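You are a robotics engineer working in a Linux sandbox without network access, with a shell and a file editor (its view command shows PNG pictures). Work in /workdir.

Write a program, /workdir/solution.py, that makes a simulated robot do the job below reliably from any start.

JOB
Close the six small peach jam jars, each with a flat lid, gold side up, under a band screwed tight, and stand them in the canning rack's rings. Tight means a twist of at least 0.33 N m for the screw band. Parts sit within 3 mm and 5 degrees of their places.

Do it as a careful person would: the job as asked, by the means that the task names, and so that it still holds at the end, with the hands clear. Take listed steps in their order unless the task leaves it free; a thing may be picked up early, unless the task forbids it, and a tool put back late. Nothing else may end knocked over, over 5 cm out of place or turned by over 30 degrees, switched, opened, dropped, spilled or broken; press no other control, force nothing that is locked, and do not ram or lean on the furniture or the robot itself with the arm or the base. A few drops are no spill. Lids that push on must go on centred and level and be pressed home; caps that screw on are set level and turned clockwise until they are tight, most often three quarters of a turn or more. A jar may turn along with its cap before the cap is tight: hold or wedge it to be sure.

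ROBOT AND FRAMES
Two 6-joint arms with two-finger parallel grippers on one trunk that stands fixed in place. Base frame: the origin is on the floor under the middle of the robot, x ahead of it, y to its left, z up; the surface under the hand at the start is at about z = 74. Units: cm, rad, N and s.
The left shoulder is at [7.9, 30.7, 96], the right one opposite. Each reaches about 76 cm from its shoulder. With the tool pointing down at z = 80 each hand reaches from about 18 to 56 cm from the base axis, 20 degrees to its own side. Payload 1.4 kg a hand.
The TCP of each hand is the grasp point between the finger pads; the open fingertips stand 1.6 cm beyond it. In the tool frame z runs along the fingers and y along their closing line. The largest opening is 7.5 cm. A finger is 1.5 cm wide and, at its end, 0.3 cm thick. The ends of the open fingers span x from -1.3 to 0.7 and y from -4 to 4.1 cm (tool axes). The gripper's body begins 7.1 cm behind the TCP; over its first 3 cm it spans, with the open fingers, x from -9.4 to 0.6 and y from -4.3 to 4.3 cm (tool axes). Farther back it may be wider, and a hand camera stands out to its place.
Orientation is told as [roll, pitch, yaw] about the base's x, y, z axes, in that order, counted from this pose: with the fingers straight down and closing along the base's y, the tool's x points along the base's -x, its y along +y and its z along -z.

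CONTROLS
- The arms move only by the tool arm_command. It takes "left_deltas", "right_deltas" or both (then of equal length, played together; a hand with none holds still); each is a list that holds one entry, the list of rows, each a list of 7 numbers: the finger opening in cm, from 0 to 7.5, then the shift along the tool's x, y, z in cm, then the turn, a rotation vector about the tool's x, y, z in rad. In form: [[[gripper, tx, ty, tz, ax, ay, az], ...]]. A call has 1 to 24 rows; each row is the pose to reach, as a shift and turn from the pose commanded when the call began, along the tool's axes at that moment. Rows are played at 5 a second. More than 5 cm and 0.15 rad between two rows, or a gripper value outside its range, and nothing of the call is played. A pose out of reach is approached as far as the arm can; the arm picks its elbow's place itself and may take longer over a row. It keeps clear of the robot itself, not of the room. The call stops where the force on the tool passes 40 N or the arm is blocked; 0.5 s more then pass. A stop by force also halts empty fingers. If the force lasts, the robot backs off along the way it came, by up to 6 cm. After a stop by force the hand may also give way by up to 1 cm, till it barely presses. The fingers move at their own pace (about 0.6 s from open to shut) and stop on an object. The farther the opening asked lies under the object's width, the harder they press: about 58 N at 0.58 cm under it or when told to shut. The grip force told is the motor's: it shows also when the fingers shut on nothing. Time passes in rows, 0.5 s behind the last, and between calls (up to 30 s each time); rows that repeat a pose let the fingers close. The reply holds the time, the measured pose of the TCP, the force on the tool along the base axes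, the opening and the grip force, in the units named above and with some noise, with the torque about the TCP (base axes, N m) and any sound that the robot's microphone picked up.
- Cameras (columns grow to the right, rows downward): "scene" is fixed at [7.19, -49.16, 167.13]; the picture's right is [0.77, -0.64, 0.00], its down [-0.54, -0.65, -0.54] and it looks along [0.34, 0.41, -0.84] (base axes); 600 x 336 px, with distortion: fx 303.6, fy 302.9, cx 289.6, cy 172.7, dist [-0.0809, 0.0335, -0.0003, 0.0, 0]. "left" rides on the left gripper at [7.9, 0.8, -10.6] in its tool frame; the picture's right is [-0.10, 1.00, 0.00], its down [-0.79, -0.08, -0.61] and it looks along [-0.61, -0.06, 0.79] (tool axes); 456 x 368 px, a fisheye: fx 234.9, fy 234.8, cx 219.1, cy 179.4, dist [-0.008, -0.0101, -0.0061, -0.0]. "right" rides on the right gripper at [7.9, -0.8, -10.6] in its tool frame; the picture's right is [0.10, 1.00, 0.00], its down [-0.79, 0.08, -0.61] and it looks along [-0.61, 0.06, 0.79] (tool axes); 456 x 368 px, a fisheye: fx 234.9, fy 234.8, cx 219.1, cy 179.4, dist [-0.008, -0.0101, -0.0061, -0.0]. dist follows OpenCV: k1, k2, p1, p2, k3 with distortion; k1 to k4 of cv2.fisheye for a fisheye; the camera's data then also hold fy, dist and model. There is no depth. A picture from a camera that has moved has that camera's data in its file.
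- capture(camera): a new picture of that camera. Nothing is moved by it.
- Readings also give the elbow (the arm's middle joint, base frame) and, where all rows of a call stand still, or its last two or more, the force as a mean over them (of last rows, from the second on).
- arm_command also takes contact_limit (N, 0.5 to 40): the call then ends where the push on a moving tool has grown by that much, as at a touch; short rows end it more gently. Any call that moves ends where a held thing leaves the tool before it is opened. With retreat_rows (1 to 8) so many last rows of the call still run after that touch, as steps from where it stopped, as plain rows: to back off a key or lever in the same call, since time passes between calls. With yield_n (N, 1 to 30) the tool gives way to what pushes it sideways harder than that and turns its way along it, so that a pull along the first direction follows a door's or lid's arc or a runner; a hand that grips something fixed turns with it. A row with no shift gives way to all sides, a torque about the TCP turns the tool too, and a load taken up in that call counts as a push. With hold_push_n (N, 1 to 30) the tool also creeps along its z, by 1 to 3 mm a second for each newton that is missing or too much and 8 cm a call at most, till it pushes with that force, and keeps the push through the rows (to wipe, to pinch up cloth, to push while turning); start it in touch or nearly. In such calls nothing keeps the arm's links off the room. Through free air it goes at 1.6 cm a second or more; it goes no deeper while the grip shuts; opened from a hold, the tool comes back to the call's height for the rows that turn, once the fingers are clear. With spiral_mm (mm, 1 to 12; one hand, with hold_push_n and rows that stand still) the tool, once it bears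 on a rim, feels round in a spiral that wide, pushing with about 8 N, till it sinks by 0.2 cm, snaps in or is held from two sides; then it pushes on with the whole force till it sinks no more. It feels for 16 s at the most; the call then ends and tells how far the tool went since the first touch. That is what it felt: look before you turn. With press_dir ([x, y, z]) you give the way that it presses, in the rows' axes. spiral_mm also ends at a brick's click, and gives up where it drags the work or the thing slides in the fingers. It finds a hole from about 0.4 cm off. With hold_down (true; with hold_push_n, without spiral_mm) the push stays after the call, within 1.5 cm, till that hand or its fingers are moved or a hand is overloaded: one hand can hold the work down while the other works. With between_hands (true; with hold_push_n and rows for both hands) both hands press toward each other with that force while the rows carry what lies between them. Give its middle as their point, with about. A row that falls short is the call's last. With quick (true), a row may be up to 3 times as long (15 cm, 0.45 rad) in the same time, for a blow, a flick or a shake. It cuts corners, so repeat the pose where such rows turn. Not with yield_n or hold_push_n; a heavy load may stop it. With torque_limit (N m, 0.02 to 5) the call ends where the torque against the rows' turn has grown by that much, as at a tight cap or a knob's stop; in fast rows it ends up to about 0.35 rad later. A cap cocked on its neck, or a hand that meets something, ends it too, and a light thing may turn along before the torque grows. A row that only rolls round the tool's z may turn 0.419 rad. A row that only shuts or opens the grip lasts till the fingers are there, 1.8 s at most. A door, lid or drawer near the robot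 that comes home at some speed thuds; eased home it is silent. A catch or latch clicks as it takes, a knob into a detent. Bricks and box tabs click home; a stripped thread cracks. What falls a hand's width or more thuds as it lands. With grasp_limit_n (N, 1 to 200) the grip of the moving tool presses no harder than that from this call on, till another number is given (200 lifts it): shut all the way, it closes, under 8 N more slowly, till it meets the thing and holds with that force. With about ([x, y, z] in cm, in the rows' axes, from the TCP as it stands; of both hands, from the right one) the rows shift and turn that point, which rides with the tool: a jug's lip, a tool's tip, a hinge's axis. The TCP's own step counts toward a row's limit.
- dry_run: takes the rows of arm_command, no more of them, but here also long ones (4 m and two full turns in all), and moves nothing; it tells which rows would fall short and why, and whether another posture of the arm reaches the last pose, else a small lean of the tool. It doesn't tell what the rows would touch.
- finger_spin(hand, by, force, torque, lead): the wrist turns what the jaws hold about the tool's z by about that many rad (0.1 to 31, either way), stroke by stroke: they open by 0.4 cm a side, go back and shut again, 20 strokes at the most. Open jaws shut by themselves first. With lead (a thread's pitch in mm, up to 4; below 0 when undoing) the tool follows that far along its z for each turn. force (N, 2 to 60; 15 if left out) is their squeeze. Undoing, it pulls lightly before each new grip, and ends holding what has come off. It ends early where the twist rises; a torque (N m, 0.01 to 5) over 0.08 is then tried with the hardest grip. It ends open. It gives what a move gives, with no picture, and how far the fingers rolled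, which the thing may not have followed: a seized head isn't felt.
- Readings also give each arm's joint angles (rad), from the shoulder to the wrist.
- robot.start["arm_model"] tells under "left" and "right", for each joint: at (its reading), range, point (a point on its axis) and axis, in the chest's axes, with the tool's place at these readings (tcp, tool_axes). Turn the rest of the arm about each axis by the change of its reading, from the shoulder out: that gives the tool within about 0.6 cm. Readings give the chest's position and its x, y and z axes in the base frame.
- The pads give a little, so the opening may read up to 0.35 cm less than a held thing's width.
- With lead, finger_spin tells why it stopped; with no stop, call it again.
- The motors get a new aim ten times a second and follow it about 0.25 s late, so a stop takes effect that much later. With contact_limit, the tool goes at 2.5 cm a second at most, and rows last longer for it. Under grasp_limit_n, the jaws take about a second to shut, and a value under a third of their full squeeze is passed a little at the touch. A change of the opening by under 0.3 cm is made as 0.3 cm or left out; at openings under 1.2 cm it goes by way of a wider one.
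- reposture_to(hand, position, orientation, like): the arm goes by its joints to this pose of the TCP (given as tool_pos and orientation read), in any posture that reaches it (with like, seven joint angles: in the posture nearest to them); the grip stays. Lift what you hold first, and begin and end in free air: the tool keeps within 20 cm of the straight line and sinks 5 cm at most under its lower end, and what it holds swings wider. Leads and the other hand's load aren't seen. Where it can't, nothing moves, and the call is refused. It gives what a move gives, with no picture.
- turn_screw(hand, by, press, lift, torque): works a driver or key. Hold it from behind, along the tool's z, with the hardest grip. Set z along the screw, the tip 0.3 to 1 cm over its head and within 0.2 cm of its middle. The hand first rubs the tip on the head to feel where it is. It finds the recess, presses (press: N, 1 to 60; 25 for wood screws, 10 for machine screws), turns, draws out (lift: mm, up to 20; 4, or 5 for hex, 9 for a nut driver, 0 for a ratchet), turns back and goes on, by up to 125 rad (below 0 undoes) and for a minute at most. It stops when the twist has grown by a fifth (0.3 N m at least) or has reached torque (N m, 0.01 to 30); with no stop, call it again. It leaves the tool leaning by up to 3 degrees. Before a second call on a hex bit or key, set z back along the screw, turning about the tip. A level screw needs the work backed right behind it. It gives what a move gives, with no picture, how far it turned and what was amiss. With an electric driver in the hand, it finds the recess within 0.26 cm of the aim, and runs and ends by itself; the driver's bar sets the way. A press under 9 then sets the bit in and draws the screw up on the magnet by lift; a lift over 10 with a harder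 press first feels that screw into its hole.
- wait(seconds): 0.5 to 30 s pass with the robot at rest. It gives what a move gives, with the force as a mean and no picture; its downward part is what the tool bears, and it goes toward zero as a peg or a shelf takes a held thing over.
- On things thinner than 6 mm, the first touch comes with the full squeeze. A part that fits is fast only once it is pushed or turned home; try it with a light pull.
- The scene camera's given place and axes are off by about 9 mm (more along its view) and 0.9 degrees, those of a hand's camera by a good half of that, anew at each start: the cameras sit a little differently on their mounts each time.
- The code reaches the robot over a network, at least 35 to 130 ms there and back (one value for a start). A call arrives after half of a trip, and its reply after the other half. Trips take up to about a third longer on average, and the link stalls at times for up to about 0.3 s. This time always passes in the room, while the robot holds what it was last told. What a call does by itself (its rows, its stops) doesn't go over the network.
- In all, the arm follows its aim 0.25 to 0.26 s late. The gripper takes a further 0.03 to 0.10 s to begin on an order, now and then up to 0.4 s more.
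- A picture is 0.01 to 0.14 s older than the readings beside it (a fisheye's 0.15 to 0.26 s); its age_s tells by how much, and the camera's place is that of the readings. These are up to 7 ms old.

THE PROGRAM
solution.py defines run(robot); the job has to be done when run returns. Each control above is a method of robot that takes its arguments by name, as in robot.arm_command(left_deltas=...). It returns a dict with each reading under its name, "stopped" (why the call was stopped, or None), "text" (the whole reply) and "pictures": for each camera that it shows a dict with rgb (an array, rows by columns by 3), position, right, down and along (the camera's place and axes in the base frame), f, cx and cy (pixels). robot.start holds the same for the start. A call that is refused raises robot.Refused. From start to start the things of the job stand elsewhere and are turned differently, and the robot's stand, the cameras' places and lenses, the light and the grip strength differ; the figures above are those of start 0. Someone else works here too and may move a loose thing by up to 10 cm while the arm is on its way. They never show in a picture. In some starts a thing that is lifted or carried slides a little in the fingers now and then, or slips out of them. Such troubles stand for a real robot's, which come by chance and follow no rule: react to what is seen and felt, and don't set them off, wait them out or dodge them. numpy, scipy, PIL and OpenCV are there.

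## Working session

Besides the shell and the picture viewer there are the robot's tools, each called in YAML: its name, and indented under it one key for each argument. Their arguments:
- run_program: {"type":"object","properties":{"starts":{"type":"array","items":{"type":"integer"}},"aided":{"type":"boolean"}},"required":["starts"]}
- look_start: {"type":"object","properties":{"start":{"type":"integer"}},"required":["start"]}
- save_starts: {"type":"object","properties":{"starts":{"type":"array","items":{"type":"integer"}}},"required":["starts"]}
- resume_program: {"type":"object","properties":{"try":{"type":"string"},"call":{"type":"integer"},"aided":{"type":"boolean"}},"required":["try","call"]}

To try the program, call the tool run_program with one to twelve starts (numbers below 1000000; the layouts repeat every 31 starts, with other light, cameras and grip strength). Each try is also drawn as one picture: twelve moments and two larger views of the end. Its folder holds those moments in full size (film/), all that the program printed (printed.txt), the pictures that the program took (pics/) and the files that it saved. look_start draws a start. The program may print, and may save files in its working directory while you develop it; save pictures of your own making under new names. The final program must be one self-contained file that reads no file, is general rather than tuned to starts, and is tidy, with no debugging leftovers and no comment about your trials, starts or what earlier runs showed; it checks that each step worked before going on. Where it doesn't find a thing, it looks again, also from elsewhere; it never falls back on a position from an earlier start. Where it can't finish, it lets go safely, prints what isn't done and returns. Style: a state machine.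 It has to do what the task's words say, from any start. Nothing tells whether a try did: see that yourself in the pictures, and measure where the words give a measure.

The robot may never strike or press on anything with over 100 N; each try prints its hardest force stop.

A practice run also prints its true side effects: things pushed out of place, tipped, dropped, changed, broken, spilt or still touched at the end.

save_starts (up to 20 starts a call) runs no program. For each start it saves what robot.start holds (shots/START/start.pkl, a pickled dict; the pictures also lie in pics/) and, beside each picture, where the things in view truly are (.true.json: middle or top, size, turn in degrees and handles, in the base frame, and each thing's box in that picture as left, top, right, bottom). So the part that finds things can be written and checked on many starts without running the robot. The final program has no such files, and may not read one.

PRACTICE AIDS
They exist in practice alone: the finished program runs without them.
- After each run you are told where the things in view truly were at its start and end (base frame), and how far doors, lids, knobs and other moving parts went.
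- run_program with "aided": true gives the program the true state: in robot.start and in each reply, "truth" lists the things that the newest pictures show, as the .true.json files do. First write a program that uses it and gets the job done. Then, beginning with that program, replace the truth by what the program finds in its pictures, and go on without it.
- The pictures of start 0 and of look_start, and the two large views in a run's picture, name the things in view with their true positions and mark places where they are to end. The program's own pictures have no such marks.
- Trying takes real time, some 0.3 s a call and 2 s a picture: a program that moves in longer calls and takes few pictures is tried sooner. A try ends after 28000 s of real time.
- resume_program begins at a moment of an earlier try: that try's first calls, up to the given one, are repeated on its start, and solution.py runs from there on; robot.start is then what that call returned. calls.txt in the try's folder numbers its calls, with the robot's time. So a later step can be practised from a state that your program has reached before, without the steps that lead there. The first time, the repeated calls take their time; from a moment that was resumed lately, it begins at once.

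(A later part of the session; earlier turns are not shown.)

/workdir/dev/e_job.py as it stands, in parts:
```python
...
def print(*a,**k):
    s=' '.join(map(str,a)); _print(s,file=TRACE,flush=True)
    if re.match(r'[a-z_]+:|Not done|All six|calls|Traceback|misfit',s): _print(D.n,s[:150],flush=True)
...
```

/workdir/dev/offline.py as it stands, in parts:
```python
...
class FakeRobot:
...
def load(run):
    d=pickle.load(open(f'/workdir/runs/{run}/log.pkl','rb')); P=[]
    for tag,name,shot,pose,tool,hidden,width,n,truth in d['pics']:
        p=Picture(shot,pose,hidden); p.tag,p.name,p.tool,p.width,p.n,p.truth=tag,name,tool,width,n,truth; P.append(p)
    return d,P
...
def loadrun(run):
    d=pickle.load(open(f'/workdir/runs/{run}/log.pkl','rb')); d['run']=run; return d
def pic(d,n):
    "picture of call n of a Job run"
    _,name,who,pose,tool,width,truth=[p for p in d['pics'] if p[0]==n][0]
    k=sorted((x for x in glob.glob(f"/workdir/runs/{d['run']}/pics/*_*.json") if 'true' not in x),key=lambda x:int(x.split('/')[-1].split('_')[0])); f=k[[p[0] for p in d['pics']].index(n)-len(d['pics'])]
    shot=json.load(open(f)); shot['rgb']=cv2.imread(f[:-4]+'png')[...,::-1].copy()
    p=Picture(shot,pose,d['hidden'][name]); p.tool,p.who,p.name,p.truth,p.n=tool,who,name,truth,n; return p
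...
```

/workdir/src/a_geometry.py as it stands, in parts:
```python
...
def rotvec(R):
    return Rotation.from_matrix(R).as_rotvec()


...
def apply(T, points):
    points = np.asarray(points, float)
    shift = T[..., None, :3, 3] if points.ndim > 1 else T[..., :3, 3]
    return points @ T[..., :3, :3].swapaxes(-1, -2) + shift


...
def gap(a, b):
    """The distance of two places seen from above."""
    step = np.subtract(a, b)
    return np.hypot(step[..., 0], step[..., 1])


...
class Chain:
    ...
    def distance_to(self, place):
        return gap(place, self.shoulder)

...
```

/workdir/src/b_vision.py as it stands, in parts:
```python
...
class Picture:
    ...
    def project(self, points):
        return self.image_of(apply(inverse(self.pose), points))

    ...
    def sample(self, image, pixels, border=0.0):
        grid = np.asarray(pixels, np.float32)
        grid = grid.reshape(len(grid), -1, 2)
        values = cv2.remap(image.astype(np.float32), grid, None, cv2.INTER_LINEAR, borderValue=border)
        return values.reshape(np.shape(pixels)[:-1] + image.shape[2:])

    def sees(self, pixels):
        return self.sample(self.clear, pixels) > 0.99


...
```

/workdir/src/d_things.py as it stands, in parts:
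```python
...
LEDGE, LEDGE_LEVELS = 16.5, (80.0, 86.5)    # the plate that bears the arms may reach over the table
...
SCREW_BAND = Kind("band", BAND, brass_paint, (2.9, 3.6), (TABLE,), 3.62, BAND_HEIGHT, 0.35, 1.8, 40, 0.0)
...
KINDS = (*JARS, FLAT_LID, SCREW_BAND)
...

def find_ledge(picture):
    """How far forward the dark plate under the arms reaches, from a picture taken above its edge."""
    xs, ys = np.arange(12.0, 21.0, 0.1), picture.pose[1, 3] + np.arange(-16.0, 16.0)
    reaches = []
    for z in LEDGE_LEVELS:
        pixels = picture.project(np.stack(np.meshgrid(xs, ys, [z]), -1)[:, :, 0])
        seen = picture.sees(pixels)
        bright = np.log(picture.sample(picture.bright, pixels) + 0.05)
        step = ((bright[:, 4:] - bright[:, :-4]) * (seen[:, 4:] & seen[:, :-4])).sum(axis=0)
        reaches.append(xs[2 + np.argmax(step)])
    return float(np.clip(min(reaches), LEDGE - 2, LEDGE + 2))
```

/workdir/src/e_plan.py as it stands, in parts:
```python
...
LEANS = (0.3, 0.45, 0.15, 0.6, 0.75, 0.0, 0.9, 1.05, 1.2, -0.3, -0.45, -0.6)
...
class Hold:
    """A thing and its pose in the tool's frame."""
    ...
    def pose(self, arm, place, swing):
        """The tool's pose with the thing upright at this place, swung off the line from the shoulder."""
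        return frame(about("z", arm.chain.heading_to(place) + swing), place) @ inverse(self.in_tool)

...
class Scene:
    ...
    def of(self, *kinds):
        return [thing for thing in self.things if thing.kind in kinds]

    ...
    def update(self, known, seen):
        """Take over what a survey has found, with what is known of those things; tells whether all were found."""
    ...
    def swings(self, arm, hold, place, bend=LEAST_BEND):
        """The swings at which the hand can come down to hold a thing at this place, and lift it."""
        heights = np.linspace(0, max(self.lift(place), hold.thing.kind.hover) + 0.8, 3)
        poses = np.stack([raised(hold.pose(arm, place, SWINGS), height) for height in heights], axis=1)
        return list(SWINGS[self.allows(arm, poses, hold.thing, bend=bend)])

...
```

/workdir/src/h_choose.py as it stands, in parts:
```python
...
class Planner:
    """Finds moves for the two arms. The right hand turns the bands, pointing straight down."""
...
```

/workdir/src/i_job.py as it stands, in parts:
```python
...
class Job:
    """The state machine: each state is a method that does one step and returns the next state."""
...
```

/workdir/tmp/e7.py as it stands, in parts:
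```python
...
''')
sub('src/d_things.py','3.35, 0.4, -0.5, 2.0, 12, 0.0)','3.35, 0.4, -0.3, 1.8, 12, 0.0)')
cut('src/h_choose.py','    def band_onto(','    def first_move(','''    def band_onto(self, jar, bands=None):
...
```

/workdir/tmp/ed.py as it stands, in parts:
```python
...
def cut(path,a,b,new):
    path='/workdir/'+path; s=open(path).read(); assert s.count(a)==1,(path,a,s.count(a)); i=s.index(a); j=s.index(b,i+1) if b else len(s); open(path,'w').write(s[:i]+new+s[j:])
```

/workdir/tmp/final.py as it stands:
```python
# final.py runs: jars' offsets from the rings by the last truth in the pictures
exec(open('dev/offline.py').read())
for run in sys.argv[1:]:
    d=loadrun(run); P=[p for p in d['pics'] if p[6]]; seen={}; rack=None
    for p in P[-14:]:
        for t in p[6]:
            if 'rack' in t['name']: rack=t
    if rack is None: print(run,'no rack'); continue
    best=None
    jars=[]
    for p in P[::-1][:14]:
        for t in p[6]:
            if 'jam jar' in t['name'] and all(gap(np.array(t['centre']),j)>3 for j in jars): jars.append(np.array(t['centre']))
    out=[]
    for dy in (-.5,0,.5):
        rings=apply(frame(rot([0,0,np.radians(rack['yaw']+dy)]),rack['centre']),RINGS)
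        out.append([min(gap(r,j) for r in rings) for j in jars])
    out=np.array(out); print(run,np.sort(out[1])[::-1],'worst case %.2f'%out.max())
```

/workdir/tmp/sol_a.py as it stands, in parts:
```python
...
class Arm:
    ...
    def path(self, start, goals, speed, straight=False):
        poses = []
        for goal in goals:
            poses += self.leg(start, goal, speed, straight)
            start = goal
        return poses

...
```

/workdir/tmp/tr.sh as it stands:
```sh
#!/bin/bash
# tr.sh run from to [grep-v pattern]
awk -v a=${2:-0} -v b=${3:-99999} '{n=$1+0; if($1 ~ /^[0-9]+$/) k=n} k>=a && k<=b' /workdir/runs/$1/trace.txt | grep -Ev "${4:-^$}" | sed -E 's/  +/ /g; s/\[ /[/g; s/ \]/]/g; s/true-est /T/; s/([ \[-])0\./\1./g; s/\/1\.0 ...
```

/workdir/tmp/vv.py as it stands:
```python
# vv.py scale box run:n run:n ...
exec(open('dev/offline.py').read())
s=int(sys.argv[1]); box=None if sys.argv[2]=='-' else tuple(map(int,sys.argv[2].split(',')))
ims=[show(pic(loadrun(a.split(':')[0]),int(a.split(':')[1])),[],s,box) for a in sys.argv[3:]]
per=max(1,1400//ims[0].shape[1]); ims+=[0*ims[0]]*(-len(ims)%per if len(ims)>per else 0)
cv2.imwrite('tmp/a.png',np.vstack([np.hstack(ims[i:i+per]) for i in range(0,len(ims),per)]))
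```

```bash
cd /workdir
python3 tmp/final.py 029_start0 029_start1 029_start10 029_start15 029_start16 029_start17 029_start19 029_start13; tmp/tr.sh 029_start7 1350 | tail -40
```

```text
029_start0 [0.28 0.24 0.23 0.04 0.04 0.03] worst case 0.33
029_start1 [0.21 0.18 0.14 0.13 0.12 0.1 ] worst case 0.27
029_start10 [0.21 0.15 0.13 0.13 0.09 0.08] worst case 0.31
029_start15 [0.12 0.09 0.07 0.06 0.04 0.04] worst case 0.21
029_start16 [0.2  0.14 0.11 0.11 0.11 0.05] worst case 0.21
029_start17 [0.2  0.19 0.17 0.13 0.1  0.05] worst case 0.24
029_start19 [0.24 0.23 0.15 0.1  0.08 0.07] worst case 0.28
029_start13 [0.31 0.14 0.11 0.11 0.05 0.02] worst case 0.41
 1351 grasp [34.66 4.92 74.52] F[.6 -.5 -.4] M[.11 .01 -.03] w7.21
 1358 release [34.43 4.88 74.51] ring[.24 -.07 -.04] F[-.4 -.1 1.6] M[-.01 -.08 .02] w7.21
1360 CHECK_IN_RING 
 1362 locate BAND_ON_JAR d[-.11 -.06 -.04] s0.86 T[-.03 .03 -.01]
 1362 measure_ BAND_ON_JAR d[-.02 .02 -.] s0.86 T[-.01 .01 -.05]
 1362 rack_shift [.08 -.09 .]
 1362 OFF [.03 -.03 -.] T[.1 -.1 -.05]
1362 SHIFT left open jar [55.66 49.13 74.] lean .60 .0 > [24.18 -15.75 74.] -1.1
 1364 locate JAR d[.05 .07 .04] s0.82 T[-.14 -.29 -.04]
 1366 last_loo JAR d[-.12 -.06 .13] s0.89 T[-.02 -.23 -.17]
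 1372 grasp [55.62 49.07 74.17] F[.6 -.5 .1] M[.08 .02 .01] w6.63
 1374 lift [55.2 49.03 75.6] F[1.2 -.9 -4.8] M[-.05 . .06] w6.63
 1384 release [24.21 -15.75 74.31] F[1. .2 2.8] M[.1 .13 -.05] w6.63
1386 PUT_LID right lid [46.98 -16.24 75.8] lean .30 .0 > [24.21 -15.75 83.65] .0
 1390 locate LID d[.07 -.09 .04] s0.88 T[-.11 -.09 -.04]
 1393 last_loo LID d[.05 -.24 .06] s0.96 T[-.16 .16 -.09]
 1397 grasp [47.13 -16.66 75.89] F[-2.1 . 1.6] M[-.02 . .] w6.56
 1398 lift [46.77 -16.66 77.92] F[-.3 . -.5] M[.02 . .03] w6.56
 1399 check_ho LID d[.08 .04 -.03] s0.81 T[-.22 .17 -.17] t1
 1401 locate JAR d[.16 .19 -.01] s0.85 T[-.03 -.11 .01]
 1401 check_ho LID d[-.1 -.05 .06] s0.62/0.96 T[.04 -.13 -.12] t1
 1405 hover_over [24.32 -15.59 84.49] F[.2 -.4 -.9] M[.02 . .] w6.56
 1406 jam [.1 -.11 .] T[-.13 . .01]
 1409 release [24.5 -15.58 83.96] F[-.1 .5 -.2] M[.01 -.02 -.01] w6.56
 1411 lay_lid F[-.1 -.4 -1.2] M[-.01 .02 .06] w7.45
 1413 locate LID d[-.03 -.01 -.13] s0.99 T[. -.2 .08]
1413 SURVEY 
 {'jar with a lid': 1, 'closed jar': 5, 'band': 1} ledge 18.1
1442 GIVE_UP 
Not done: 1 of the jars are not closed tight, 1 do not stand in the rack.
calls 1442 setbacks 1 cpu 40
```

```bash
cd /workdir && cat dev/offline.py; cat tmp/plan_sim.py; cat tmp/fake.py | head -50; cat tmp/ed.py; sed -n 1,199p src/a_geometry.py | grep -nE "^def |^class |    def |^[A-Z_]+ ?=" 
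```

```text
import pickle,sys,glob,json,time
for f in sorted(glob.glob('/workdir/src/[a-y]_*.py')): exec(compile(open(f).read(),f,'exec'))
sys.path.insert(0,'/workdir/tmp'); from mont import mont
np.set_printoptions(linewidth=200,suppress=True,precision=2)
class FakeRobot:
    Refused=KeyError
    def __init__(s,start): s.start=start
    def capture(s,camera): return {'pictures':{camera:s.next}}
def old_log(s,n=99):
    log=pickle.load(open(f'/workdir/runs/004_start{s}/log.pkl','rb')); link=Link(FakeRobot(log[0][1])); arms={h:Arm(link,h) for h in ("left","right")}; out={}; racks={}
    for h,a in arms.items():
        E=[e for e in log if e[0]=='pic' and e[1]==h and e[2]=='rack']
        def look(e): link.reply.update(e[4]); link.robot.next=e[3]; return a.look()
        for e in E[:n]: p=look(e); a.note_rack(p)
        racks[h]=a.calibrate(p); out[h]=[look(e) for e in E]
    return log[0][1]['truth'],arms,out,racks
def draw(p,shape,pose,im,s):
    pts,_=contour(p,shape,pose)
    for u in p.project(apply(pose,pts)): cv2.circle(im,tuple(np.round((u+.5)*s-.5).astype(int).tolist()),1,(255,0,0),-1)

def load(run):
    d=pickle.load(open(f'/workdir/runs/{run}/log.pkl','rb')); P=[]
    for tag,name,shot,pose,tool,hidden,width,n,truth in d['pics']:
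        p=Picture(shot,pose,hidden); p.tag,p.name,p.tool,p.width,p.n,p.truth=tag,name,tool,width,n,truth; P.append(p)
    return d,P
def crop(p,point,size=70,s=4,im=None):
    u=p.project(point); im=cv2.resize(p.rgb[...,::-1],None,fx=s,fy=s,interpolation=cv2.INTER_CUBIC) if im is None else im
    return cv2.getRectSubPix(im,(2*size*s,2*size*s),((u+.5)*s).tolist())
def truth_of(s):
    c=pickle.load(open(f'/workdir/cache/{s}.pkl','rb')); rack=c['rack']; T=c['start']['truth']
    t=[t for t in T if 'rack' in t['name']][0]; yaw=np.radians(t['yaw']); a=rotvec(rack[:3,:3])[2]; yw=a+((yaw-a+np.pi/2)%np.pi-np.pi/2)
    M=rack@inverse(frame(rot([0,0,yw]),[*t['centre'][:2],PLATE]))
    return rack,M,{k:[apply(M,[*t['centre'][:2],t['foot_top_z'][0]]) for t in T if n in t['name']] for k,n in (('jar','jam jar'),('lid','lid'),('band','band'))}
def loadrun(run):
    d=pickle.load(open(f'/workdir/runs/{run}/log.pkl','rb')); d['run']=run; return d
def pic(d,n):
    "picture of call n of a Job run"
    _,name,who,pose,tool,width,truth=[p for p in d['pics'] if p[0]==n][0]
    k=sorted((x for x in glob.glob(f"/workdir/runs/{d['run']}/pics/*_*.json") if 'true' not in x),key=lambda x:int(x.split('/')[-1].split('_')[0])); f=k[[p[0] for p in d['pics']].index(n)-len(d['pics'])]
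    shot=json.load(open(f)); shot['rgb']=cv2.imread(f[:-4]+'png')[...,::-1].copy()
    p=Picture(shot,pose,d['hidden'][name]); p.tool,p.who,p.name,p.truth,p.n=tool,who,name,truth,n; return p
def show(p,items=(),s=2,box=None):
    im=cv2.resize(p.rgb[...,::-1],None,fx=s,fy=s,interpolation=cv2.INTER_CUBIC)
    for shape,pose in items: draw(p,shape,pose if np.ndim(pose)==2 else upright(np.array(pose,float)),im,s)
    return im if box is None else im[box[1]*s:box[3]*s,box[0]*s:box[2]*s]
def truepos(d,p,key,near):
    L=[apply(d['M'],[*t['centre'][:2],t['foot_top_z'][0]]) for t in p.truth if key in t['name']]; return min(L,key=lambda c:gap(c,near))
def arms_of(run):
    d=loadrun(run); c=pickle.load(open(f"/workdir/cache/{run.split('start')[1]}.pkl",'rb')); link=Link(FakeRobot(c['start'])); A={h:Arm(link,h) for h in('left','right')}
    for h,a in A.items(): a.chain.offsets,a.chain.base,a.mount,a.hidden=c[h]
    return d,c,link,A
exec(open('dev/offline.py').read())
lay=pickle.load(open('tmp/layouts.pkl','rb'))
def job_of(s):
    c=pickle.load(open(f'cache/{s}.pkl','rb')); J=Job(FakeRobot(c['start']))
    for a in J.arms: a.chain.offsets,a.chain.base,a.mount,a.hidden=c[a.name]
    rack,M,T=truth_of(s); J.scene.rack,J.scene.ledge=rack,lay[s][1]
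    th=[Thing(k,np.array([*p[:2],k.feet[0]])) for n,k in (('jar',OPEN_JAR),('lid',FLAT_LID)) for p in T[n]]+[Thing(SCREW_BAND,p) for n,p in lay[s][0] if n=='band']
    th+=[Thing(SCREW_BAND,np.array([*p[:2],TABLE])) for p in T['band'] if all(gap(p,t.place)>3 for t in th)]
    return J,J.scene.update([],th)
def simulate(s,verbose=False):
    J,ok=job_of(s); sc=J.scene; out=[]; t0=time.time(); J.surveyed=True
    def mv(m): return f'{m.arm.name[0]}{np.arccos(m.hold.in_tool[2,2]*-1):.2f} {m.hold.thing.place[0]:.0f},{m.hold.thing.place[1]:.0f}/{m.pick:g}>{m.place[0]:.0f},{m.place[1]:.0f}/{m.drop:g}'
    for i in range(60):
        J.surveyed=True; st=J.decide(); n=st.__name__; m=J.move
        if n in('finish','give_up'): out.append(n.upper()); break
        if n=='shift': out.append(('\n  J ' if m.hold.thing.kind in JARS else 'Bshift ' if m.hold.thing.kind is SCREW_BAND else 'Lshift ')+mv(m)); m.hold.thing.place=m.place
        if n=='put_lid': out.append('L '+mv(m).split(' ')[0]+f'/{m.drop:g}'); sc.things.remove(m.hold.thing); J.jar.kind=LIDDED_JAR
        if n=='put_band':
            sc.things.remove(m.hold.thing); J.jar.kind=BANDED_JAR; out.append('B '+mv(m).split('>')[0]+f'/{m.drop:.1f}')
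        if n=='regrip_band':
            J.right.hold=Hold(J.jar,0.0)
            try: p,sw,stroke=plan_meeting(sc,J.right,J.left,J.jar); out.append(f'T{len(J.planner.work_stroke(J.jar))} {p[0]:.0f},{p[1]:.0f},{p[2]:.0f}/{len(stroke)}')
            except Setback as e: out.append('NOMEET')
            J.right.hold=None; J.jar.kind=CLOSED_JAR
        if n=='stand_in_rack': out.append('R '+mv(m).split(' ')[0]+f'/{m.pick:g}/{m.drop:g}'); J.jar.place=m.place; J.jar.off=np.zeros(3)
    print(s,ok,'%.0fs'%(time.time()-t0),' | '.join(out) if verbose or out[-1]!='FINISH' or 'NOMEET' in out else f'FINISH {len(out)}',flush=True)
    return J
if __name__=='__main__':
    for s in map(int,sys.argv[2:]): simulate(s,sys.argv[1]=='v')
# kinematic stand-in for the robot, to catch plain bugs: perfect arms, no pictures
exec(open('tmp/plan_sim.py').read().split("if __name__")[0])
def fake(s):
    J,_=job_of(s); link=J.left.link; N=[0]; g=globals()
    def call(control,**kw):
        N[0]+=1
        for a in J.arms:
            if f'{a.name}_deltas' in kw:
                rows=np.array(kw[f'{a.name}_deltas'][0]); assert 1<=len(rows)<=24
                Ts=frame(Rotation.from_rotvec(rows[:,4:]).as_matrix(),rows[:,1:4]); P=np.vstack([np.eye(4)[None],Ts]); D=inverse(P[:-1])@P[1:]
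                st,tu=np.linalg.norm(D[:,:3,3],axis=1).max(),np.linalg.norm(rotvec(D[:,:3,:3]),axis=1).max()
                if st>4.9 or tu>0.148: print('BIG ROW',st,tu,sys._getframe(3).f_code.co_name,sys._getframe(4).f_code.co_name)
                a.cmd=getattr(a,'cmd',a.read_pose)@Ts[-1]; q=a.chain.read_joints(a.cmd); q0=q
                for _ in range(4): q=q0+a.load*a.chain.levers(q)[1]/STIFFNESS
                T=a.chain.read_pose(q) if a.aim is None and sys._getframe(3).f_code.co_name not in('press_down','turn_band') else a.read_pose
                if sys._getframe(3).f_code.co_name=='turn_band': T=a.chain.read_pose(a.chain.true_joints(sys._getframe(2).f_locals['poses'][-1]))
                link.reply[a.name+'_tool_pos']=T[:3,3]; link.reply[a.name+'_orientation']=Rotation.from_matrix(T[:3,:3]@TOOL_DOWN).as_euler('xyz'); link.reply[a.name+'_contact_force']=[0,0,-a.load]
                link.reply[a.name+'_finger_gap']=7.5 if rows[-1,0] else 6.85; link.reply[a.name+'_wrist_torque']=[0,0,1 if a.name=='right' else -1]
        return {'stopped':'torque' if 'torque_limit' in kw else None,'text':''}
    link.call=call
    class Pic: pass
    def look(a): N[0]+=1; p=Pic(); p.tool=a.pose; p.pose=a.pose@a.mount; return p
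    Arm.look=look
    g.update(fit_shape=lambda p,sh,start,*a,**k:Fit(start,1,1),paint_share=lambda *a:1,find_jam=lambda p,x:x,rack_holes=lambda p:[],rack_shift=lambda *a:None,find_ledge=lambda p:J.scene.ledge,sight_things=lambda p:[],calibrate_arms=lambda sc,a:sc.rack,find_things=lambda *a:[Thing(CLOSED_JAR if t.kind is BANDED_JAR else t.kind,t.place.copy()) for t in J.scene.things])
    t=time.time(); J.run(); print(s,'calls',N[0],'%.0fs'%(time.time()-t))
for s in sys.argv[1:]: fake(int(s))
def sub(path,a,b):
    path='/workdir/'+path; s=open(path).read(); assert s.count(a)==1,(path,a,s.count(a)); open(path,'w').write(s.replace(a,b))
def cut(path,a,b,new):
    path='/workdir/'+path; s=open(path).read(); assert s.count(a)==1,(path,a,s.count(a)); i=s.index(a); j=s.index(b,i+1) if b else len(s); open(path,'w').write(s[:i]+new+s[j:])
16:CROSS = np.array([np.cross(np.eye(3), axis) for axis in (X, Y, Z)])
17:TOOL_DOWN = np.diag([-1.0, 1.0, -1.0])
20:def rot(vector):
24:def rotvec(R):
28:def about(axis, angle):
34:def frame(R, p):
40:def inverse(T):
44:def apply(T, points):
50:def shifted(T, shift):
54:def raised(T, height):
58:def upright(place):
62:def turned(T, R):
67:def tool_axes(heading, lean=0.0, spin=0.0):
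72:def between(A, B, share):
77:def gap(a, b):
83:def ramp(values, low, high):
87:def circle(radius, z, count=72):
94:JOINTS = [0, 1, 3, 4, 5, 6]
95:SAG = np.radians([0.0, 0.035, 0.03, 0.3, 0.0, 0.0])             # give of the links, per N m
96:STIFFNESS = np.array([80.0, 80.0, 80.0, 10.0, 10.0, 10.0])      # of the motors, N m per rad
97:PINCH = np.array([-0.3, 0.0, 1.2])                              # between the fingertips, in the tool's frame
98:WEIGHTS = np.array([11.0, 9.0, 4.0, 7.0])                       # N, at the elbow, the wrist, its centre and the hand
99:BORNE = np.array([[0] * 4, [1] * 4, [0, 1, 1, 1], [0, 0, 1, 1], [0] * 4, [0] * 4])     # by which joints
102:class Chain:
107:    def __init__(self, model, chest):
124:    def heading_to(self, place):
127:    def distance_to(self, place):
130:    def in_plane(self, place):
134:    def wrist_angles(self, T):
142:    def read_joints(self, T):
151:    def links(self, q):
163:    def read_pose(self, q):
166:    def levers(self, q):
174:    def sag(self, q, load):
178:    def aim(self, q, push, twist=0.0):
183:    def true_pose(self, q, load=0.0):
186:    def true_joints(self, T, load=0.0):
190:    def bend(self, T):
193:    def reaches(self, T, margin=0.07, bend=0.25):
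```

```bash
cd /workdir && sed -n 85,199p src/a_geometry.py
```

```text
def circle(radius, z, count=72):
    a = np.arange(count) * 2 * np.pi / count
    return np.c_[radius * np.cos(a), radius * np.sin(a), np.full(count, z)]


# ---------------------------------------------------------------- kinematics

JOINTS = [0, 1, 3, 4, 5, 6]
SAG = np.radians([0.0, 0.035, 0.03, 0.3, 0.0, 0.0])             # give of the links, per N m
STIFFNESS = np.array([80.0, 80.0, 80.0, 10.0, 10.0, 10.0])      # of the motors, N m per rad
PINCH = np.array([-0.3, 0.0, 1.2])                              # between the fingertips, in the tool's frame
WEIGHTS = np.array([11.0, 9.0, 4.0, 7.0])                       # N, at the elbow, the wrist, its centre and the hand
BORNE = np.array([[0] * 4, [1] * 4, [0, 1, 1, 1], [0, 0, 1, 1], [0] * 4, [0] * 4])     # by which joints


class Chain:
    """One arm's kinematics: a turn about the vertical, three pitches in that plane, and the wrist's yaw and roll.

    The joints' angles are those of the motors; offsets, sag and base tell how the arm truly stands."""

    def __init__(self, model, chest):
        points = apply(chest, np.array(model["point"])[JOINTS])
        axes = np.array(model["axis"])[JOINTS] @ chest[:3, :3].T
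        U, _, V = np.linalg.svd(np.array(model["tool_axes"]).T)
        tool = chest @ frame(U @ V, model["tcp"])
        centre = points[5] + axes[5] * ((points[4] - points[5]) @ axes[5])
        self.shoulder, self.centre = points[0], apply(inverse(tool), centre)
        flat = self.in_plane(np.vstack([points[1:4], centre]))
        upper, fore, wrist = np.diff(flat)
        self.root = flat[0]
        self.lengths = np.array([abs(upper), abs(fore), wrist * np.exp(1j * self.wrist_angles(tool)[2])])
        q = self.read_joints(tool)
        signs = np.sign(np.sum(self.links(q)[1] * axes, axis=1))
        spans = np.array(model["range"])[JOINTS] - np.array(model["at"])[JOINTS, None]
        self.low, self.high = q + np.sort(signs[:, None] * spans).T
        self.offsets, self.base = np.zeros(6), np.eye(4)

    def heading_to(self, place):
        return np.arctan2(place[..., 1] - self.shoulder[1], place[..., 0] - self.shoulder[0])

    def distance_to(self, place):
        return gap(place, self.shoulder)

    def in_plane(self, place):
        """A place in the arm's upright plane, as a complex number."""
        return self.distance_to(place) + 1j * (place[..., 2] - self.shoulder[2])

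    def wrist_angles(self, T):
        """For a pose of the tool: the wrist's centre in the arm's plane, its heading, and the pitch, yaw and roll."""
        centre = apply(T, self.centre)
        heading = self.heading_to(centre)
        M = about("z", -heading) @ T[..., :3, :3] @ TOOL_DOWN
        return (self.in_plane(centre), heading, np.arctan2(M[..., 0, 2], M[..., 2, 2]),
                -np.arcsin(np.clip(M[..., 1, 2], -1, 1)), np.arctan2(M[..., 1, 0], M[..., 1, 1]))

    def read_joints(self, T):
        """The angles at which the tool reads this pose; the elbow is straight where it is too far."""
        centre, heading, pitch, yaw, roll = self.wrist_angles(T)
        upper, fore, wrist = self.lengths
        span = centre - wrist * np.exp(-1j * pitch) - self.root
        elbow = np.arccos(np.clip(((abs(span) ** 2 - upper ** 2 - fore ** 2) / (2 * upper * fore)).real, -1, 1))
        shoulder = np.angle((upper + fore * np.exp(-1j * elbow)) / span)
        return np.stack([heading, shoulder, elbow, pitch - shoulder - elbow, yaw, roll], axis=-1)

    def links(self, q):
        """The tool's pose as it reads at these angles, and each joint's axis and place."""
        pitches = np.cumsum(q[..., 1:4], axis=-1)
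        flat = self.root + np.cumsum(self.lengths * np.exp(-1j * pitches), axis=-1)
        flat = np.concatenate([np.broadcast_to([0, self.root], flat[..., :2].shape), flat, flat[..., 2:]], axis=-1)
        plane = about("z", q[..., 0])
        points = self.shoulder + flat.real[..., None] * plane[..., None, :, 0] + flat.imag[..., None] * Z
        yawed = plane @ about("y", pitches[..., 2]) @ about("x", q[..., 4])
        R = yawed @ about("z", q[..., 5]) @ TOOL_DOWN
        axes = np.stack([plane[..., 2], *[plane[..., 1]] * 3, yawed[..., 0], yawed[..., 2]], axis=-2)
        return frame(R, points[..., 5, :] - R @ self.centre), axes, points

    def read_pose(self, q):
        return self.links(q)[0]

    def levers(self, q):
        """The torques on the joints (N m): of the arm's weight, of a newton on the fingertips, and of a twist."""
        T, axes, points = self.links(q)
        masses = np.concatenate([points[..., 2:5, :], apply(T, [[-4.0, 0.0, -10.0], PINCH])], axis=-2)
        arms = (masses[..., None, :, :] - points[..., None, :]) / 100
        lever = axes[..., 1, None] * arms[..., 0] - axes[..., 0, None] * arms[..., 1]
        return (lever[..., :4] * BORNE) @ WEIGHTS, lever[..., 4], -axes[..., 2]

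    def sag(self, q, load):
        own, tip, _ = self.levers(q)
        return SAG * (own + np.asarray(load)[..., None] * tip)

    def aim(self, q, push, twist=0.0):
        """The pose to command for the fingertips to stay at q, pressing down (N) and twisting clockwise (N m)."""
        _, tip, turn = self.levers(q)
        return self.read_pose(q + (np.asarray(push)[..., None] * tip + twist * turn) / STIFFNESS)

    def true_pose(self, q, load=0.0):
        return self.base @ self.read_pose(q + self.offsets + self.sag(q, load))

    def true_joints(self, T, load=0.0):
        q = self.read_joints(inverse(self.base) @ T) - self.offsets
        return q - self.sag(q - self.sag(q, load), load)

    def bend(self, T):
        return self.read_joints(inverse(self.base) @ T)[..., 2]

    def reaches(self, T, margin=0.07, bend=0.25):
        """Whether the arm gets to a pose, clear of its joints' ends and with its elbow this bent."""
        q = self.read_joints(inverse(self.base) @ T)
        slack = np.minimum(q - self.offsets - self.low, self.high - q + self.offsets).min(axis=-1)
        return (slack > margin) & (q[..., 2] + np.minimum(-self.offsets[2], 0) > bend)
```

```bash
cd /workdir && cat >> dev/offline.py <<'EOF'
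def job_at(run,n=None):
    "the Job as it was at checkpoint n"
    import io
    d=loadrun(run); c=pickle.load(open(f"/workdir/cache/{run.split('start')[1]}.pkl",'rb')); J=Job(FakeRobot(c['start']))
    n=max(k for k in d['chk'] if n is None or k<=n); G=globals()
    class U(pickle.Unpickler):
        def persistent_load(s,p): return KINDS[p[1]] if p[0]=='k' else J.arms[p[1]] if p[0]=='a' else G[p[1]]
    J.state,b=d['chk'][n]; J.n=n
    J.scene,J.jar,J.move,J.involved,J.surveyed,J.setbacks,A=U(io.BytesIO(b)).load(); J.planner=Planner(J.scene,*J.arms); J.calibrated=True
    for a,x in zip(J.arms,A): a.hold,a.opening,a.load,a.aim,a.chain.offsets,a.chain.base,a.mount=x; a.hidden=d['hidden'][a.name]
    def goto(k):
        e=[e for e in d['log'] if e[0]<=k]
        if e: J.left.link.reply.update(e[-1][3])
    J.goto=goto; goto(n); J.d=d
    return J
EOF
cat > tmp/t65.py <<'EOF'
exec(open('dev/offline.py').read())
for run in ('029_start7','029_start18'):
    J=job_at(run); sc=J.scene; P=J.planner; print(run,J.state,J.n,'ledge',sc.ledge,'rack',sc.rack[:3,3],rotvec(sc.rack[:3,:3]))
    for t in sc.things: print('  ',t.kind.name,t.place,t.troubles)
    b=sc.of(SCREW_BAND)[0]
    for a in J.arms:
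        print(a.name,'r',a.chain.distance_to(b.place))
        for lean in LEANS:
            s=sc.swings(a,Hold(b,lean),b.place)
            if s: print('  ',lean,s)
EOF
python3 tmp/t65.py
```

```text
029_start7 give_up 1442 ledge 18.09999999999998 rack [38.99  4.96 74.72] [0.   0.   1.57]
   closed jar [43.69 14.66 74.55] 0
   jar with a lid [ 24.24 -15.55  74.  ] 0
   closed jar [34.2  14.69 74.55] 0
   closed jar [34.19  4.9  74.55] 0
   closed jar [43.88  4.83 74.55] 0
   closed jar [43.9  -4.5  74.55] 0
   band [23.31 -4.7  74.  ] 0
left r 38.771964287150325
right r 30.645924004269933
029_start18 give_up 1226 ledge 18.5 rack [40.91 13.3  74.72] [0.   0.   1.56]
   jar with a lid [25.92 -3.92 74.  ] 0
   closed jar [45.78 23.25 74.55] 0
   closed jar [46.05  4.02 74.55] 1
   closed jar [36.15 23.24 74.55] 0
   closed jar [35.93 13.44 74.55] 0
   closed jar [46.07 13.46 74.55] 0
   band [20.5   1.81 74.  ] 0
left r 31.67590947346876
right r 34.971236892346134
```

```bash
cd /workdir && cat > tmp/t66.py <<'EOF'
exec(open('dev/offline.py').read())
import os
for run in sorted(os.listdir('runs')):
    if run[:3] not in('028','029') or not os.path.exists(f'runs/{run}/log.pkl'): continue
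    d=loadrun(run); M=d['M']
    if M is None: continue
    out=[]
    for p in d['pics']:
        if p[2]=='measure_ledge':
            P=pic(d,p[0]); out.append((p[0],round(find_ledge(P),1),round(apply(M,[16.5,P.pose[1,3],83])[0],1),P.pose[:3,3].round(0).tolist()))
    print(run,out)
EOF
python3 tmp/t66.py
```

```text
028_start10 [(44, 15.3, np.float64(15.4), [18.0, 23.0, 109.0]), (47, 15.3, np.float64(15.8), [20.0, -15.0, 109.0])]
028_start11 [(44, 17.2, np.float64(17.6), [18.0, 23.0, 109.0]), (47, 17.7, np.float64(17.7), [20.0, -15.0, 109.0])]
028_start13 [(75, 18.4, np.float64(18.7), [18.0, 23.0, 109.0]), (78, 18.4, np.float64(18.3), [18.0, -17.0, 108.0])]
028_start14 [(74, 14.9, np.float64(15.8), [18.0, 23.0, 109.0]), (77, 15.6, np.float64(16.2), [20.0, -15.0, 109.0])]
028_start18 [(43, 18.5, np.float64(17.2), [18.0, 23.0, 109.0]), (46, 16.6, np.float64(16.9), [20.0, -15.0, 109.0])]
028_start3 [(44, 16.3, np.float64(16.6), [18.0, 23.0, 109.0]), (47, 15.8, np.float64(16.0), [20.0, -15.0, 109.0])]
028_start4 [(44, 14.9, np.float64(15.0), [18.0, 23.0, 109.0]), (47, 14.8, np.float64(15.4), [20.0, -15.0, 109.0])]
028_start6 [(44, 17.0, np.float64(16.0), [18.0, 23.0, 109.0]), (47, 16.0, np.float64(16.7), [20.0, -15.0, 109.0])]
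028_start7 [(44, 18.1, np.float64(16.9), [18.0, 23.0, 109.0]), (47, 16.7, np.float64(17.1), [20.0, -15.0, 109.0])]
028_start8 [(60, 15.8, np.float64(16.2), [18.0, 23.0, 109.0]), (63, 15.7, np.float64(16.0), [20.0, -15.0, 109.0])]
029_start0 [(44, 16.2, np.float64(16.8), [18.0, 23.0, 109.0]), (47, 16.3, np.float64(16.7), [20.0, -15.0, 109.0])]
029_start1 [(44, 16.0, np.float64(16.2), [18.0, 23.0, 108.0]), (47, 16.1, np.float64(17.0), [20.0, -15.0, 109.0])]
029_start10 [(44, 15.4, np.float64(15.5), [18.0, 23.0, 109.0]), (47, 15.4, np.float64(15.8), [20.0, -15.0, 109.0])]
029_start12 [(44, 15.9, np.float64(16.2), [18.0, 23.0, 109.0]), (47, 16.0, np.float64(16.5), [20.0, -15.0, 109.0])]
029_start13 [(44, 18.4, np.float64(18.7), [18.0, 23.0, 109.0]), (47, 18.4, np.float64(18.3), [18.0, -17.0, 108.0])]
029_start15 [(44, 16.4, np.float64(16.9), [18.0, 23.0, 109.0]), (47, 16.5, np.float64(17.3), [20.0, -15.0, 109.0])]
029_start16 [(44, 16.3, np.float64(16.4), [18.0, 23.0, 109.0]), (47, 16.3, np.float64(16.9), [20.0, -15.0, 109.0])]
029_start17 [(44, 16.4, np.float64(16.5), [18.0, 23.0, 109.0]), (47, 16.3, np.float64(16.7), [20.0, -15.0, 109.0])]
029_start18 [(43, 18.5, np.float64(17.2), [18.0, 23.0, 109.0]), (46, 16.6, np.float64(16.9), [20.0, -15.0, 109.0])]
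029_start19 [(43, 16.0, np.float64(16.2), [18.0, 23.0, 109.0]), (46, 16.0, np.float64(16.4), [20.0, -15.0, 109.0])]
029_start7 [(44, 18.1, np.float64(16.9), [18.0, 23.0, 109.0]), (47, 16.7, np.float64(17.0), [20.0, -15.0, 109.0])]
029_start9 [(44, 18.5, np.float64(14.5), [18.0, 23.0, 109.0]), (47, 18.5, np.float64(15.1), [20.0, -15.0, 109.0])]
```

```bash
cd /workdir && python3 tmp/vv.py 1 - 029_start9:44 029_start9:47 029_start7:44 029_start18:43 029_start0:44 029_start0:47
```

```text
(no output)
```

View /workdir/tmp/a.png

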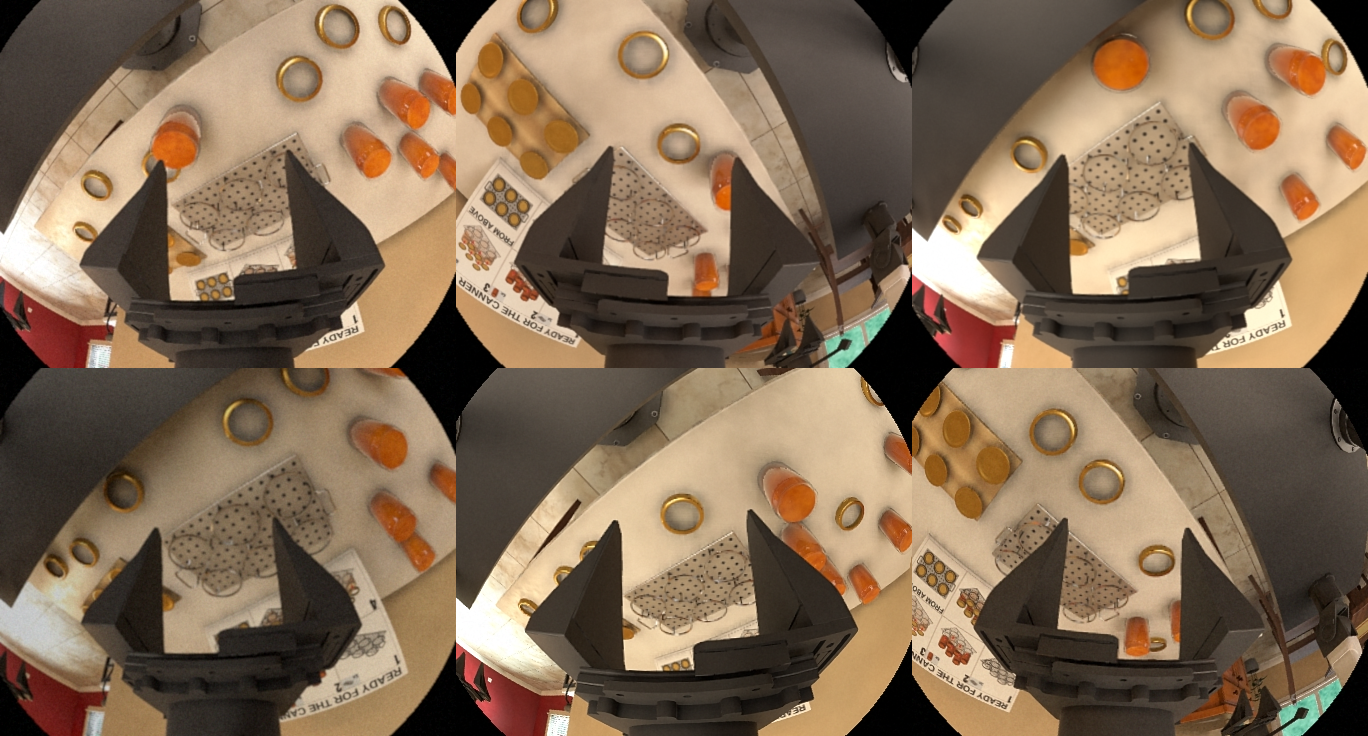

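```bash
cd /workdir && cat > tmp/t67.py <<'EOF'
exec(open('dev/offline.py').read())
for run,n in (('029_start9',44),('029_start9',47),('029_start7',44),('029_start18',43),('028_start6',44),('029_start0',44),('028_start14',74)):
    d=loadrun(run); picture=pic(d,n); print(run,n,'true',apply(d['M'],[16.5,picture.pose[1,3],83])[0].round(1))
    xs, ys = np.arange(11.0, 22.0, 0.4), picture.pose[1, 3] + np.arange(-16.0, 16.0)
    for z in LEDGE_LEVELS:
        pixels = picture.project(np.stack(np.meshgrid(xs, ys, [z]), -1)[:, :, 0]); seen = picture.sees(pixels)
        b=picture.sample(picture.bright, pixels); print(z,(100*(b*seen).sum(0)/np.maximum(seen.sum(0),1)).round().astype(int))
print(xs)
EOF
python3 tmp/t67.py
```

```text
029_start9 44 true 14.5
80.0 [38 38 38 38 37 36 35 33 34 46 48 50 47 50 54 54 57 59 59 62 65 66 67 67 80 92 91 91]
86.5 [38 37 37 37 37 37 37 36 36 33 34 56 56 57 56 59 61 62 64 67 68 67 66 94 92 93 92 90]
029_start9 47 true 15.1
80.0 [ 45  45  45  45  45  41  33  33  34  51  51  51  51  52  51  45  49  52  54  57  58  60  63  66  67  94 101 101]
86.5 [ 45  45  45  45  45  44  44  44  44  37  33  34  61  59  59  59  59  55  58  60  61  63  66  69  83 101 101 101]
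029_start7 44 true 16.9
80.0 [42 42 42 41 41 41 41 40 39 39 38 38 37 37 36 40 40 40 44 49 51 53 57 57 61 63 65 67]
86.5 [41 41 41 40 40 40 40 40 39 39 39 38 37 37 36 39 42 42 47 50 55 57 62 62 64 67 70 72]
029_start18 43 true 17.2
80.0 [43 44 43 42 43 42 42 42 42 41 41 41 40 39 39 41 43 44 46 49 52 54 56 61 61 61 62 64]
86.5 [42 42 41 42 40 40 40 40 40 40 39 39 38 38 38 39 41 41 43 47 49 52 59 59 60 63 66 70]
028_start6 44 true 16.0
80.0 [46 45 45 45 45 44 43 43 43 43 42 37 38 37 38 41 44 49 53 55 56 58 62 64 67 68 70 72]
86.5 [43 42 42 41 42 42 41 42 40 41 41 40 39 37 40 41 45 48 53 56 59 64 69 69 73 75 77 76]
029_start0 44 true 16.8
80.0 [44 43 43 42 42 42 42 41 40 40 39 38 38 41 54 53 55 57 58 60 61 64 65 65 65 63 63 63]
86.5 [42 42 42 42 41 41 41 41 40 40 39 39 38 37 42 60 61 62 64 63 67 68 63 62 64 69 95 93]
028_start14 74 true 15.8
80.0 [35 35 34 34 33 32 32 31 31 30 35 37 40 41 43 46 50 54 58 62 66 69 74 75 76 78 79 79]
86.5 [35 35 34 34 34 33 33 32 32 31 31 30 38 40 43 45 49 54 59 65 68 74 78 79 81 81 83 85]
[11.  11.4 11.8 12.2 12.6 13.  13.4 13.8 14.2 14.6 15.  15.4 15.8 16.2 16.6 17.  17.4 17.8 18.2 18.6 19.  19.4 19.8 20.2 20.6 21.  21.4 21.8]
```

```bash
cd /workdir && python3 - <<'EOF'
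exec(open('tmp/ed.py').read())
cut('src/d_things.py','def find_ledge(picture):',None,'''def find_ledge(picture):
    """How far forward the plate under the arms reaches, from a picture taken above its edge, where it is darkest."""
    xs, ys = np.arange(12.0, 21.0, 0.1), picture.pose[1, 3] + np.arange(-16.0, 16.0)
    reaches = []
    for z in LEDGE_LEVELS:
        pixels = picture.project(np.stack(np.meshgrid(xs, ys, [z]), -1)[:, :, 0])
        bright = np.average(picture.sample(picture.bright, pixels), axis=0, weights=picture.sees(pixels) + 1e-6)
        reaches.append(xs[bright < 1.08 * bright.min()].max())
    return float(np.clip(min(reaches) + 0.3, LEDGE - 2, LEDGE + 2.2))


''')
EOF
python3 tmp/t66.py | sed -E 's/np.float64//g; s/, \[[^]]*\]//g'
```

```text
028_start10 [(44, 15.5, (15.4)), (47, 15.4, (15.8))]
028_start11 [(44, 17.4, (17.6)), (47, 17.4, (17.7))]
028_start13 [(75, 18.6, (18.7)), (78, 18.5, (18.3))]
028_start14 [(74, 15.2, (15.8)), (77, 15.7, (16.2))]
028_start18 [(43, 17.3, (17.2)), (46, 16.8, (16.9))]
028_start3 [(44, 16.0, (16.6)), (47, 16.0, (16.0))]
028_start4 [(44, 14.5, (15.0)), (47, 14.9, (15.4))]
028_start6 [(44, 17.0, (16.0)), (47, 16.1, (16.7))]
028_start7 [(44, 17.3, (16.9)), (47, 16.9, (17.1))]
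028_start8 [(60, 16.0, (16.2)), (63, 15.8, (16.0))]
029_start0 [(44, 16.4, (16.8)), (47, 16.5, (16.7))]
029_start1 [(44, 16.1, (16.2)), (47, 16.2, (17.0))]
029_start10 [(44, 15.5, (15.5)), (47, 15.5, (15.8))]
029_start12 [(44, 16.2, (16.2)), (47, 16.2, (16.5))]
029_start13 [(44, 18.6, (18.7)), (47, 18.5, (18.3))]
029_start15 [(44, 16.5, (16.9)), (47, 16.7, (17.3))]
029_start16 [(44, 16.5, (16.4)), (47, 16.4, (16.9))]
029_start17 [(44, 16.3, (16.5)), (47, 16.5, (16.7))]
029_start18 [(43, 17.4, (17.2)), (46, 16.8, (16.9))]
029_start19 [(43, 16.2, (16.2)), (46, 16.1, (16.4))]
029_start7 [(44, 17.0, (16.9)), (47, 16.8, (17.0))]
029_start9 [(44, 14.6, (14.5)), (47, 14.5, (15.1))]
```

```bash
cd /workdir && sed -i 's/min(reaches) + 0.3, LEDGE/min(reaches) + 0.4, LEDGE/' src/d_things.py && cat > tmp/t65.py <<'EOF'
exec(open('dev/offline.py').read())
for run,L,bp in (('029_start7',17.1,[23.3,-4.7]),('029_start18',17.5,[20.5,1.8])):
  for n in (100,None):
    J=job_at(run,n); sc=J.scene; P=J.planner; sc.ledge=L; print(run,J.state,J.n)
    b=min(sc.of(SCREW_BAND),key=lambda t:gap(t.place,np.array(bp)))
    for a in J.arms:
        for lean in LEANS:
            s=sc.swings(a,Hold(b,lean),b.place)
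            if s: print('  ',a.name,lean,np.array(s))
EOF
python3 tmp/t65.py
```

```text
029_start7 shift 76Traceback (most recent call last):
  File "/workdir/tmp/t65.py", line 5, in <module>
    b=min(sc.of(SCREW_BAND),key=lambda t:gap(t.place,np.array(bp)))
  File "/workdir/tmp/t65.py", line 5, in <lambda>
    b=min(sc.of(SCREW_BAND),key=lambda t:gap(t.place,np.array(bp)))
                                         ~~~^^^^^^^^^^^^^^^^^^^^^^
  File "/workdir/src/a_geometry.py", line 79, in gap
    step = np.subtract(a, b)
ValueError: operands could not be broadcast together with shapes (3,) (2,) 
```

```bash
cd /workdir && sed -i 's/\[23.3,-4.7\]/[23.3,-4.7,74]/; s/\[20.5,1.8\]/[20.5,1.8,74]/' tmp/t65.py && python3 tmp/t65.py; tmp/tr.sh 029_start7 560 660 | head -60
```

```text
029_start7 shift 76
029_start7 give_up 1442
029_start18 shift 79
   left -0.3 [0.8  1.1  1.45]
   right -0.3 [-0.8  -1.1  -1.45]
029_start18 give_up 1226
 565 release [24.22 -15.79 74.19] F[-.4 1.3 1.5] M[.06 .12 -.04] w6.6
567 PUT_LID right lid [36.9 -16.13 75.8] lean .15 .25 > [24.22 -15.79 83.65] .0
 571 locate LID d[.12 .07 -.1] s0.83 T[-.07 -.19 .1]
 573 last_loo LID d[.11 -.23 .15] s0.89 T[-.18 .04 -.05]
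 576 grasp [37.15 -16.31 75.85] F[-.6 -.8 -.1] M[-.03 -.01 .04] w6.56
 577 lift [37. -16.35 77.91] F[.4 -.3 -.9] M[-.03 .02 -.01] w6.56
 578 check_ho LID d[-.09 -.03 .04] s0.75 T[-.19 .02 -.18] t1
 580 locate JAR d[-.1 .25 -.02] s0.78 T[.02 -.13 .02]
 580 check_ho LID d[-.01 -.02 -.03] s0.83 T[-. -.14 -.08]
 587 hover_over [24.14 -15.5 84.64] F[-.6 -1.2 -.4] M[.01 .02 -.01] w6.56
 588 jam [. -. .] T[.02 -.13 .02]
 592 release [24.09 -15.58 83.86] F[.6 . -.5] M[.01 .01 .02] w6.56
 594 lay_lid F[. .2 -.6] M[.01 -.03 -.01] w7.51
 596 locate LID d[. -.09 -.14] s0.99 T[.02 -.14 .09]
596 SHIFT left band [22.59 32.7 74.] lean .45 -.8 > [27.18 27.25 74.] -.8
 599 locate BAND d[-.11 -.01 -.11] s0.84 T[.14 -.17 .11]
 602 last_loo BAND d[.08 -. .05] s0.82 T[.05 -.17 .07]
 607 grasp [22.54 32.67 73.93] F[.5 .6 -.9] M[-.01 .01 .03] w7.17
 608 lift [23.5 32.73 76.2] F[.5 .5 -.8] M[-.01 -.03 .] w7.17
 609 check_ho BAND d[-.02 -.07 .07] s0.81/0.93 T[.01 -.1 .04]
 618 TOUCH lower [-.12 .24 -.85] F[-.8 .3 6.6] M[-.01 . -.02] w7.17
 621 TOUCH lower [-.24 .25 -.17] F[-2. 1.3 6.7] M[-.08 -.08 .02] w7.17
 623 release [27.64 27.12 74.61] F[-1.7 1. 6.9] M[-.03 -.06 -.02] w7.17
625 SHIFT right band [27.64 27.12 74.] lean .75 .25 > [30.18 -46.75 74.] -.5
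shift: the left arm has fallen short
627 RECOVER 
630 SURVEY 
 {'open jar': 3, 'jar with a lid': 1, 'closed jar': 2, 'lid': 3, 'band': 4} ledge 18.1
658 SHIFT right band [28.33 26.75 74.] lean .75 .25 > [30.18 -46.75 74.] -.5
```

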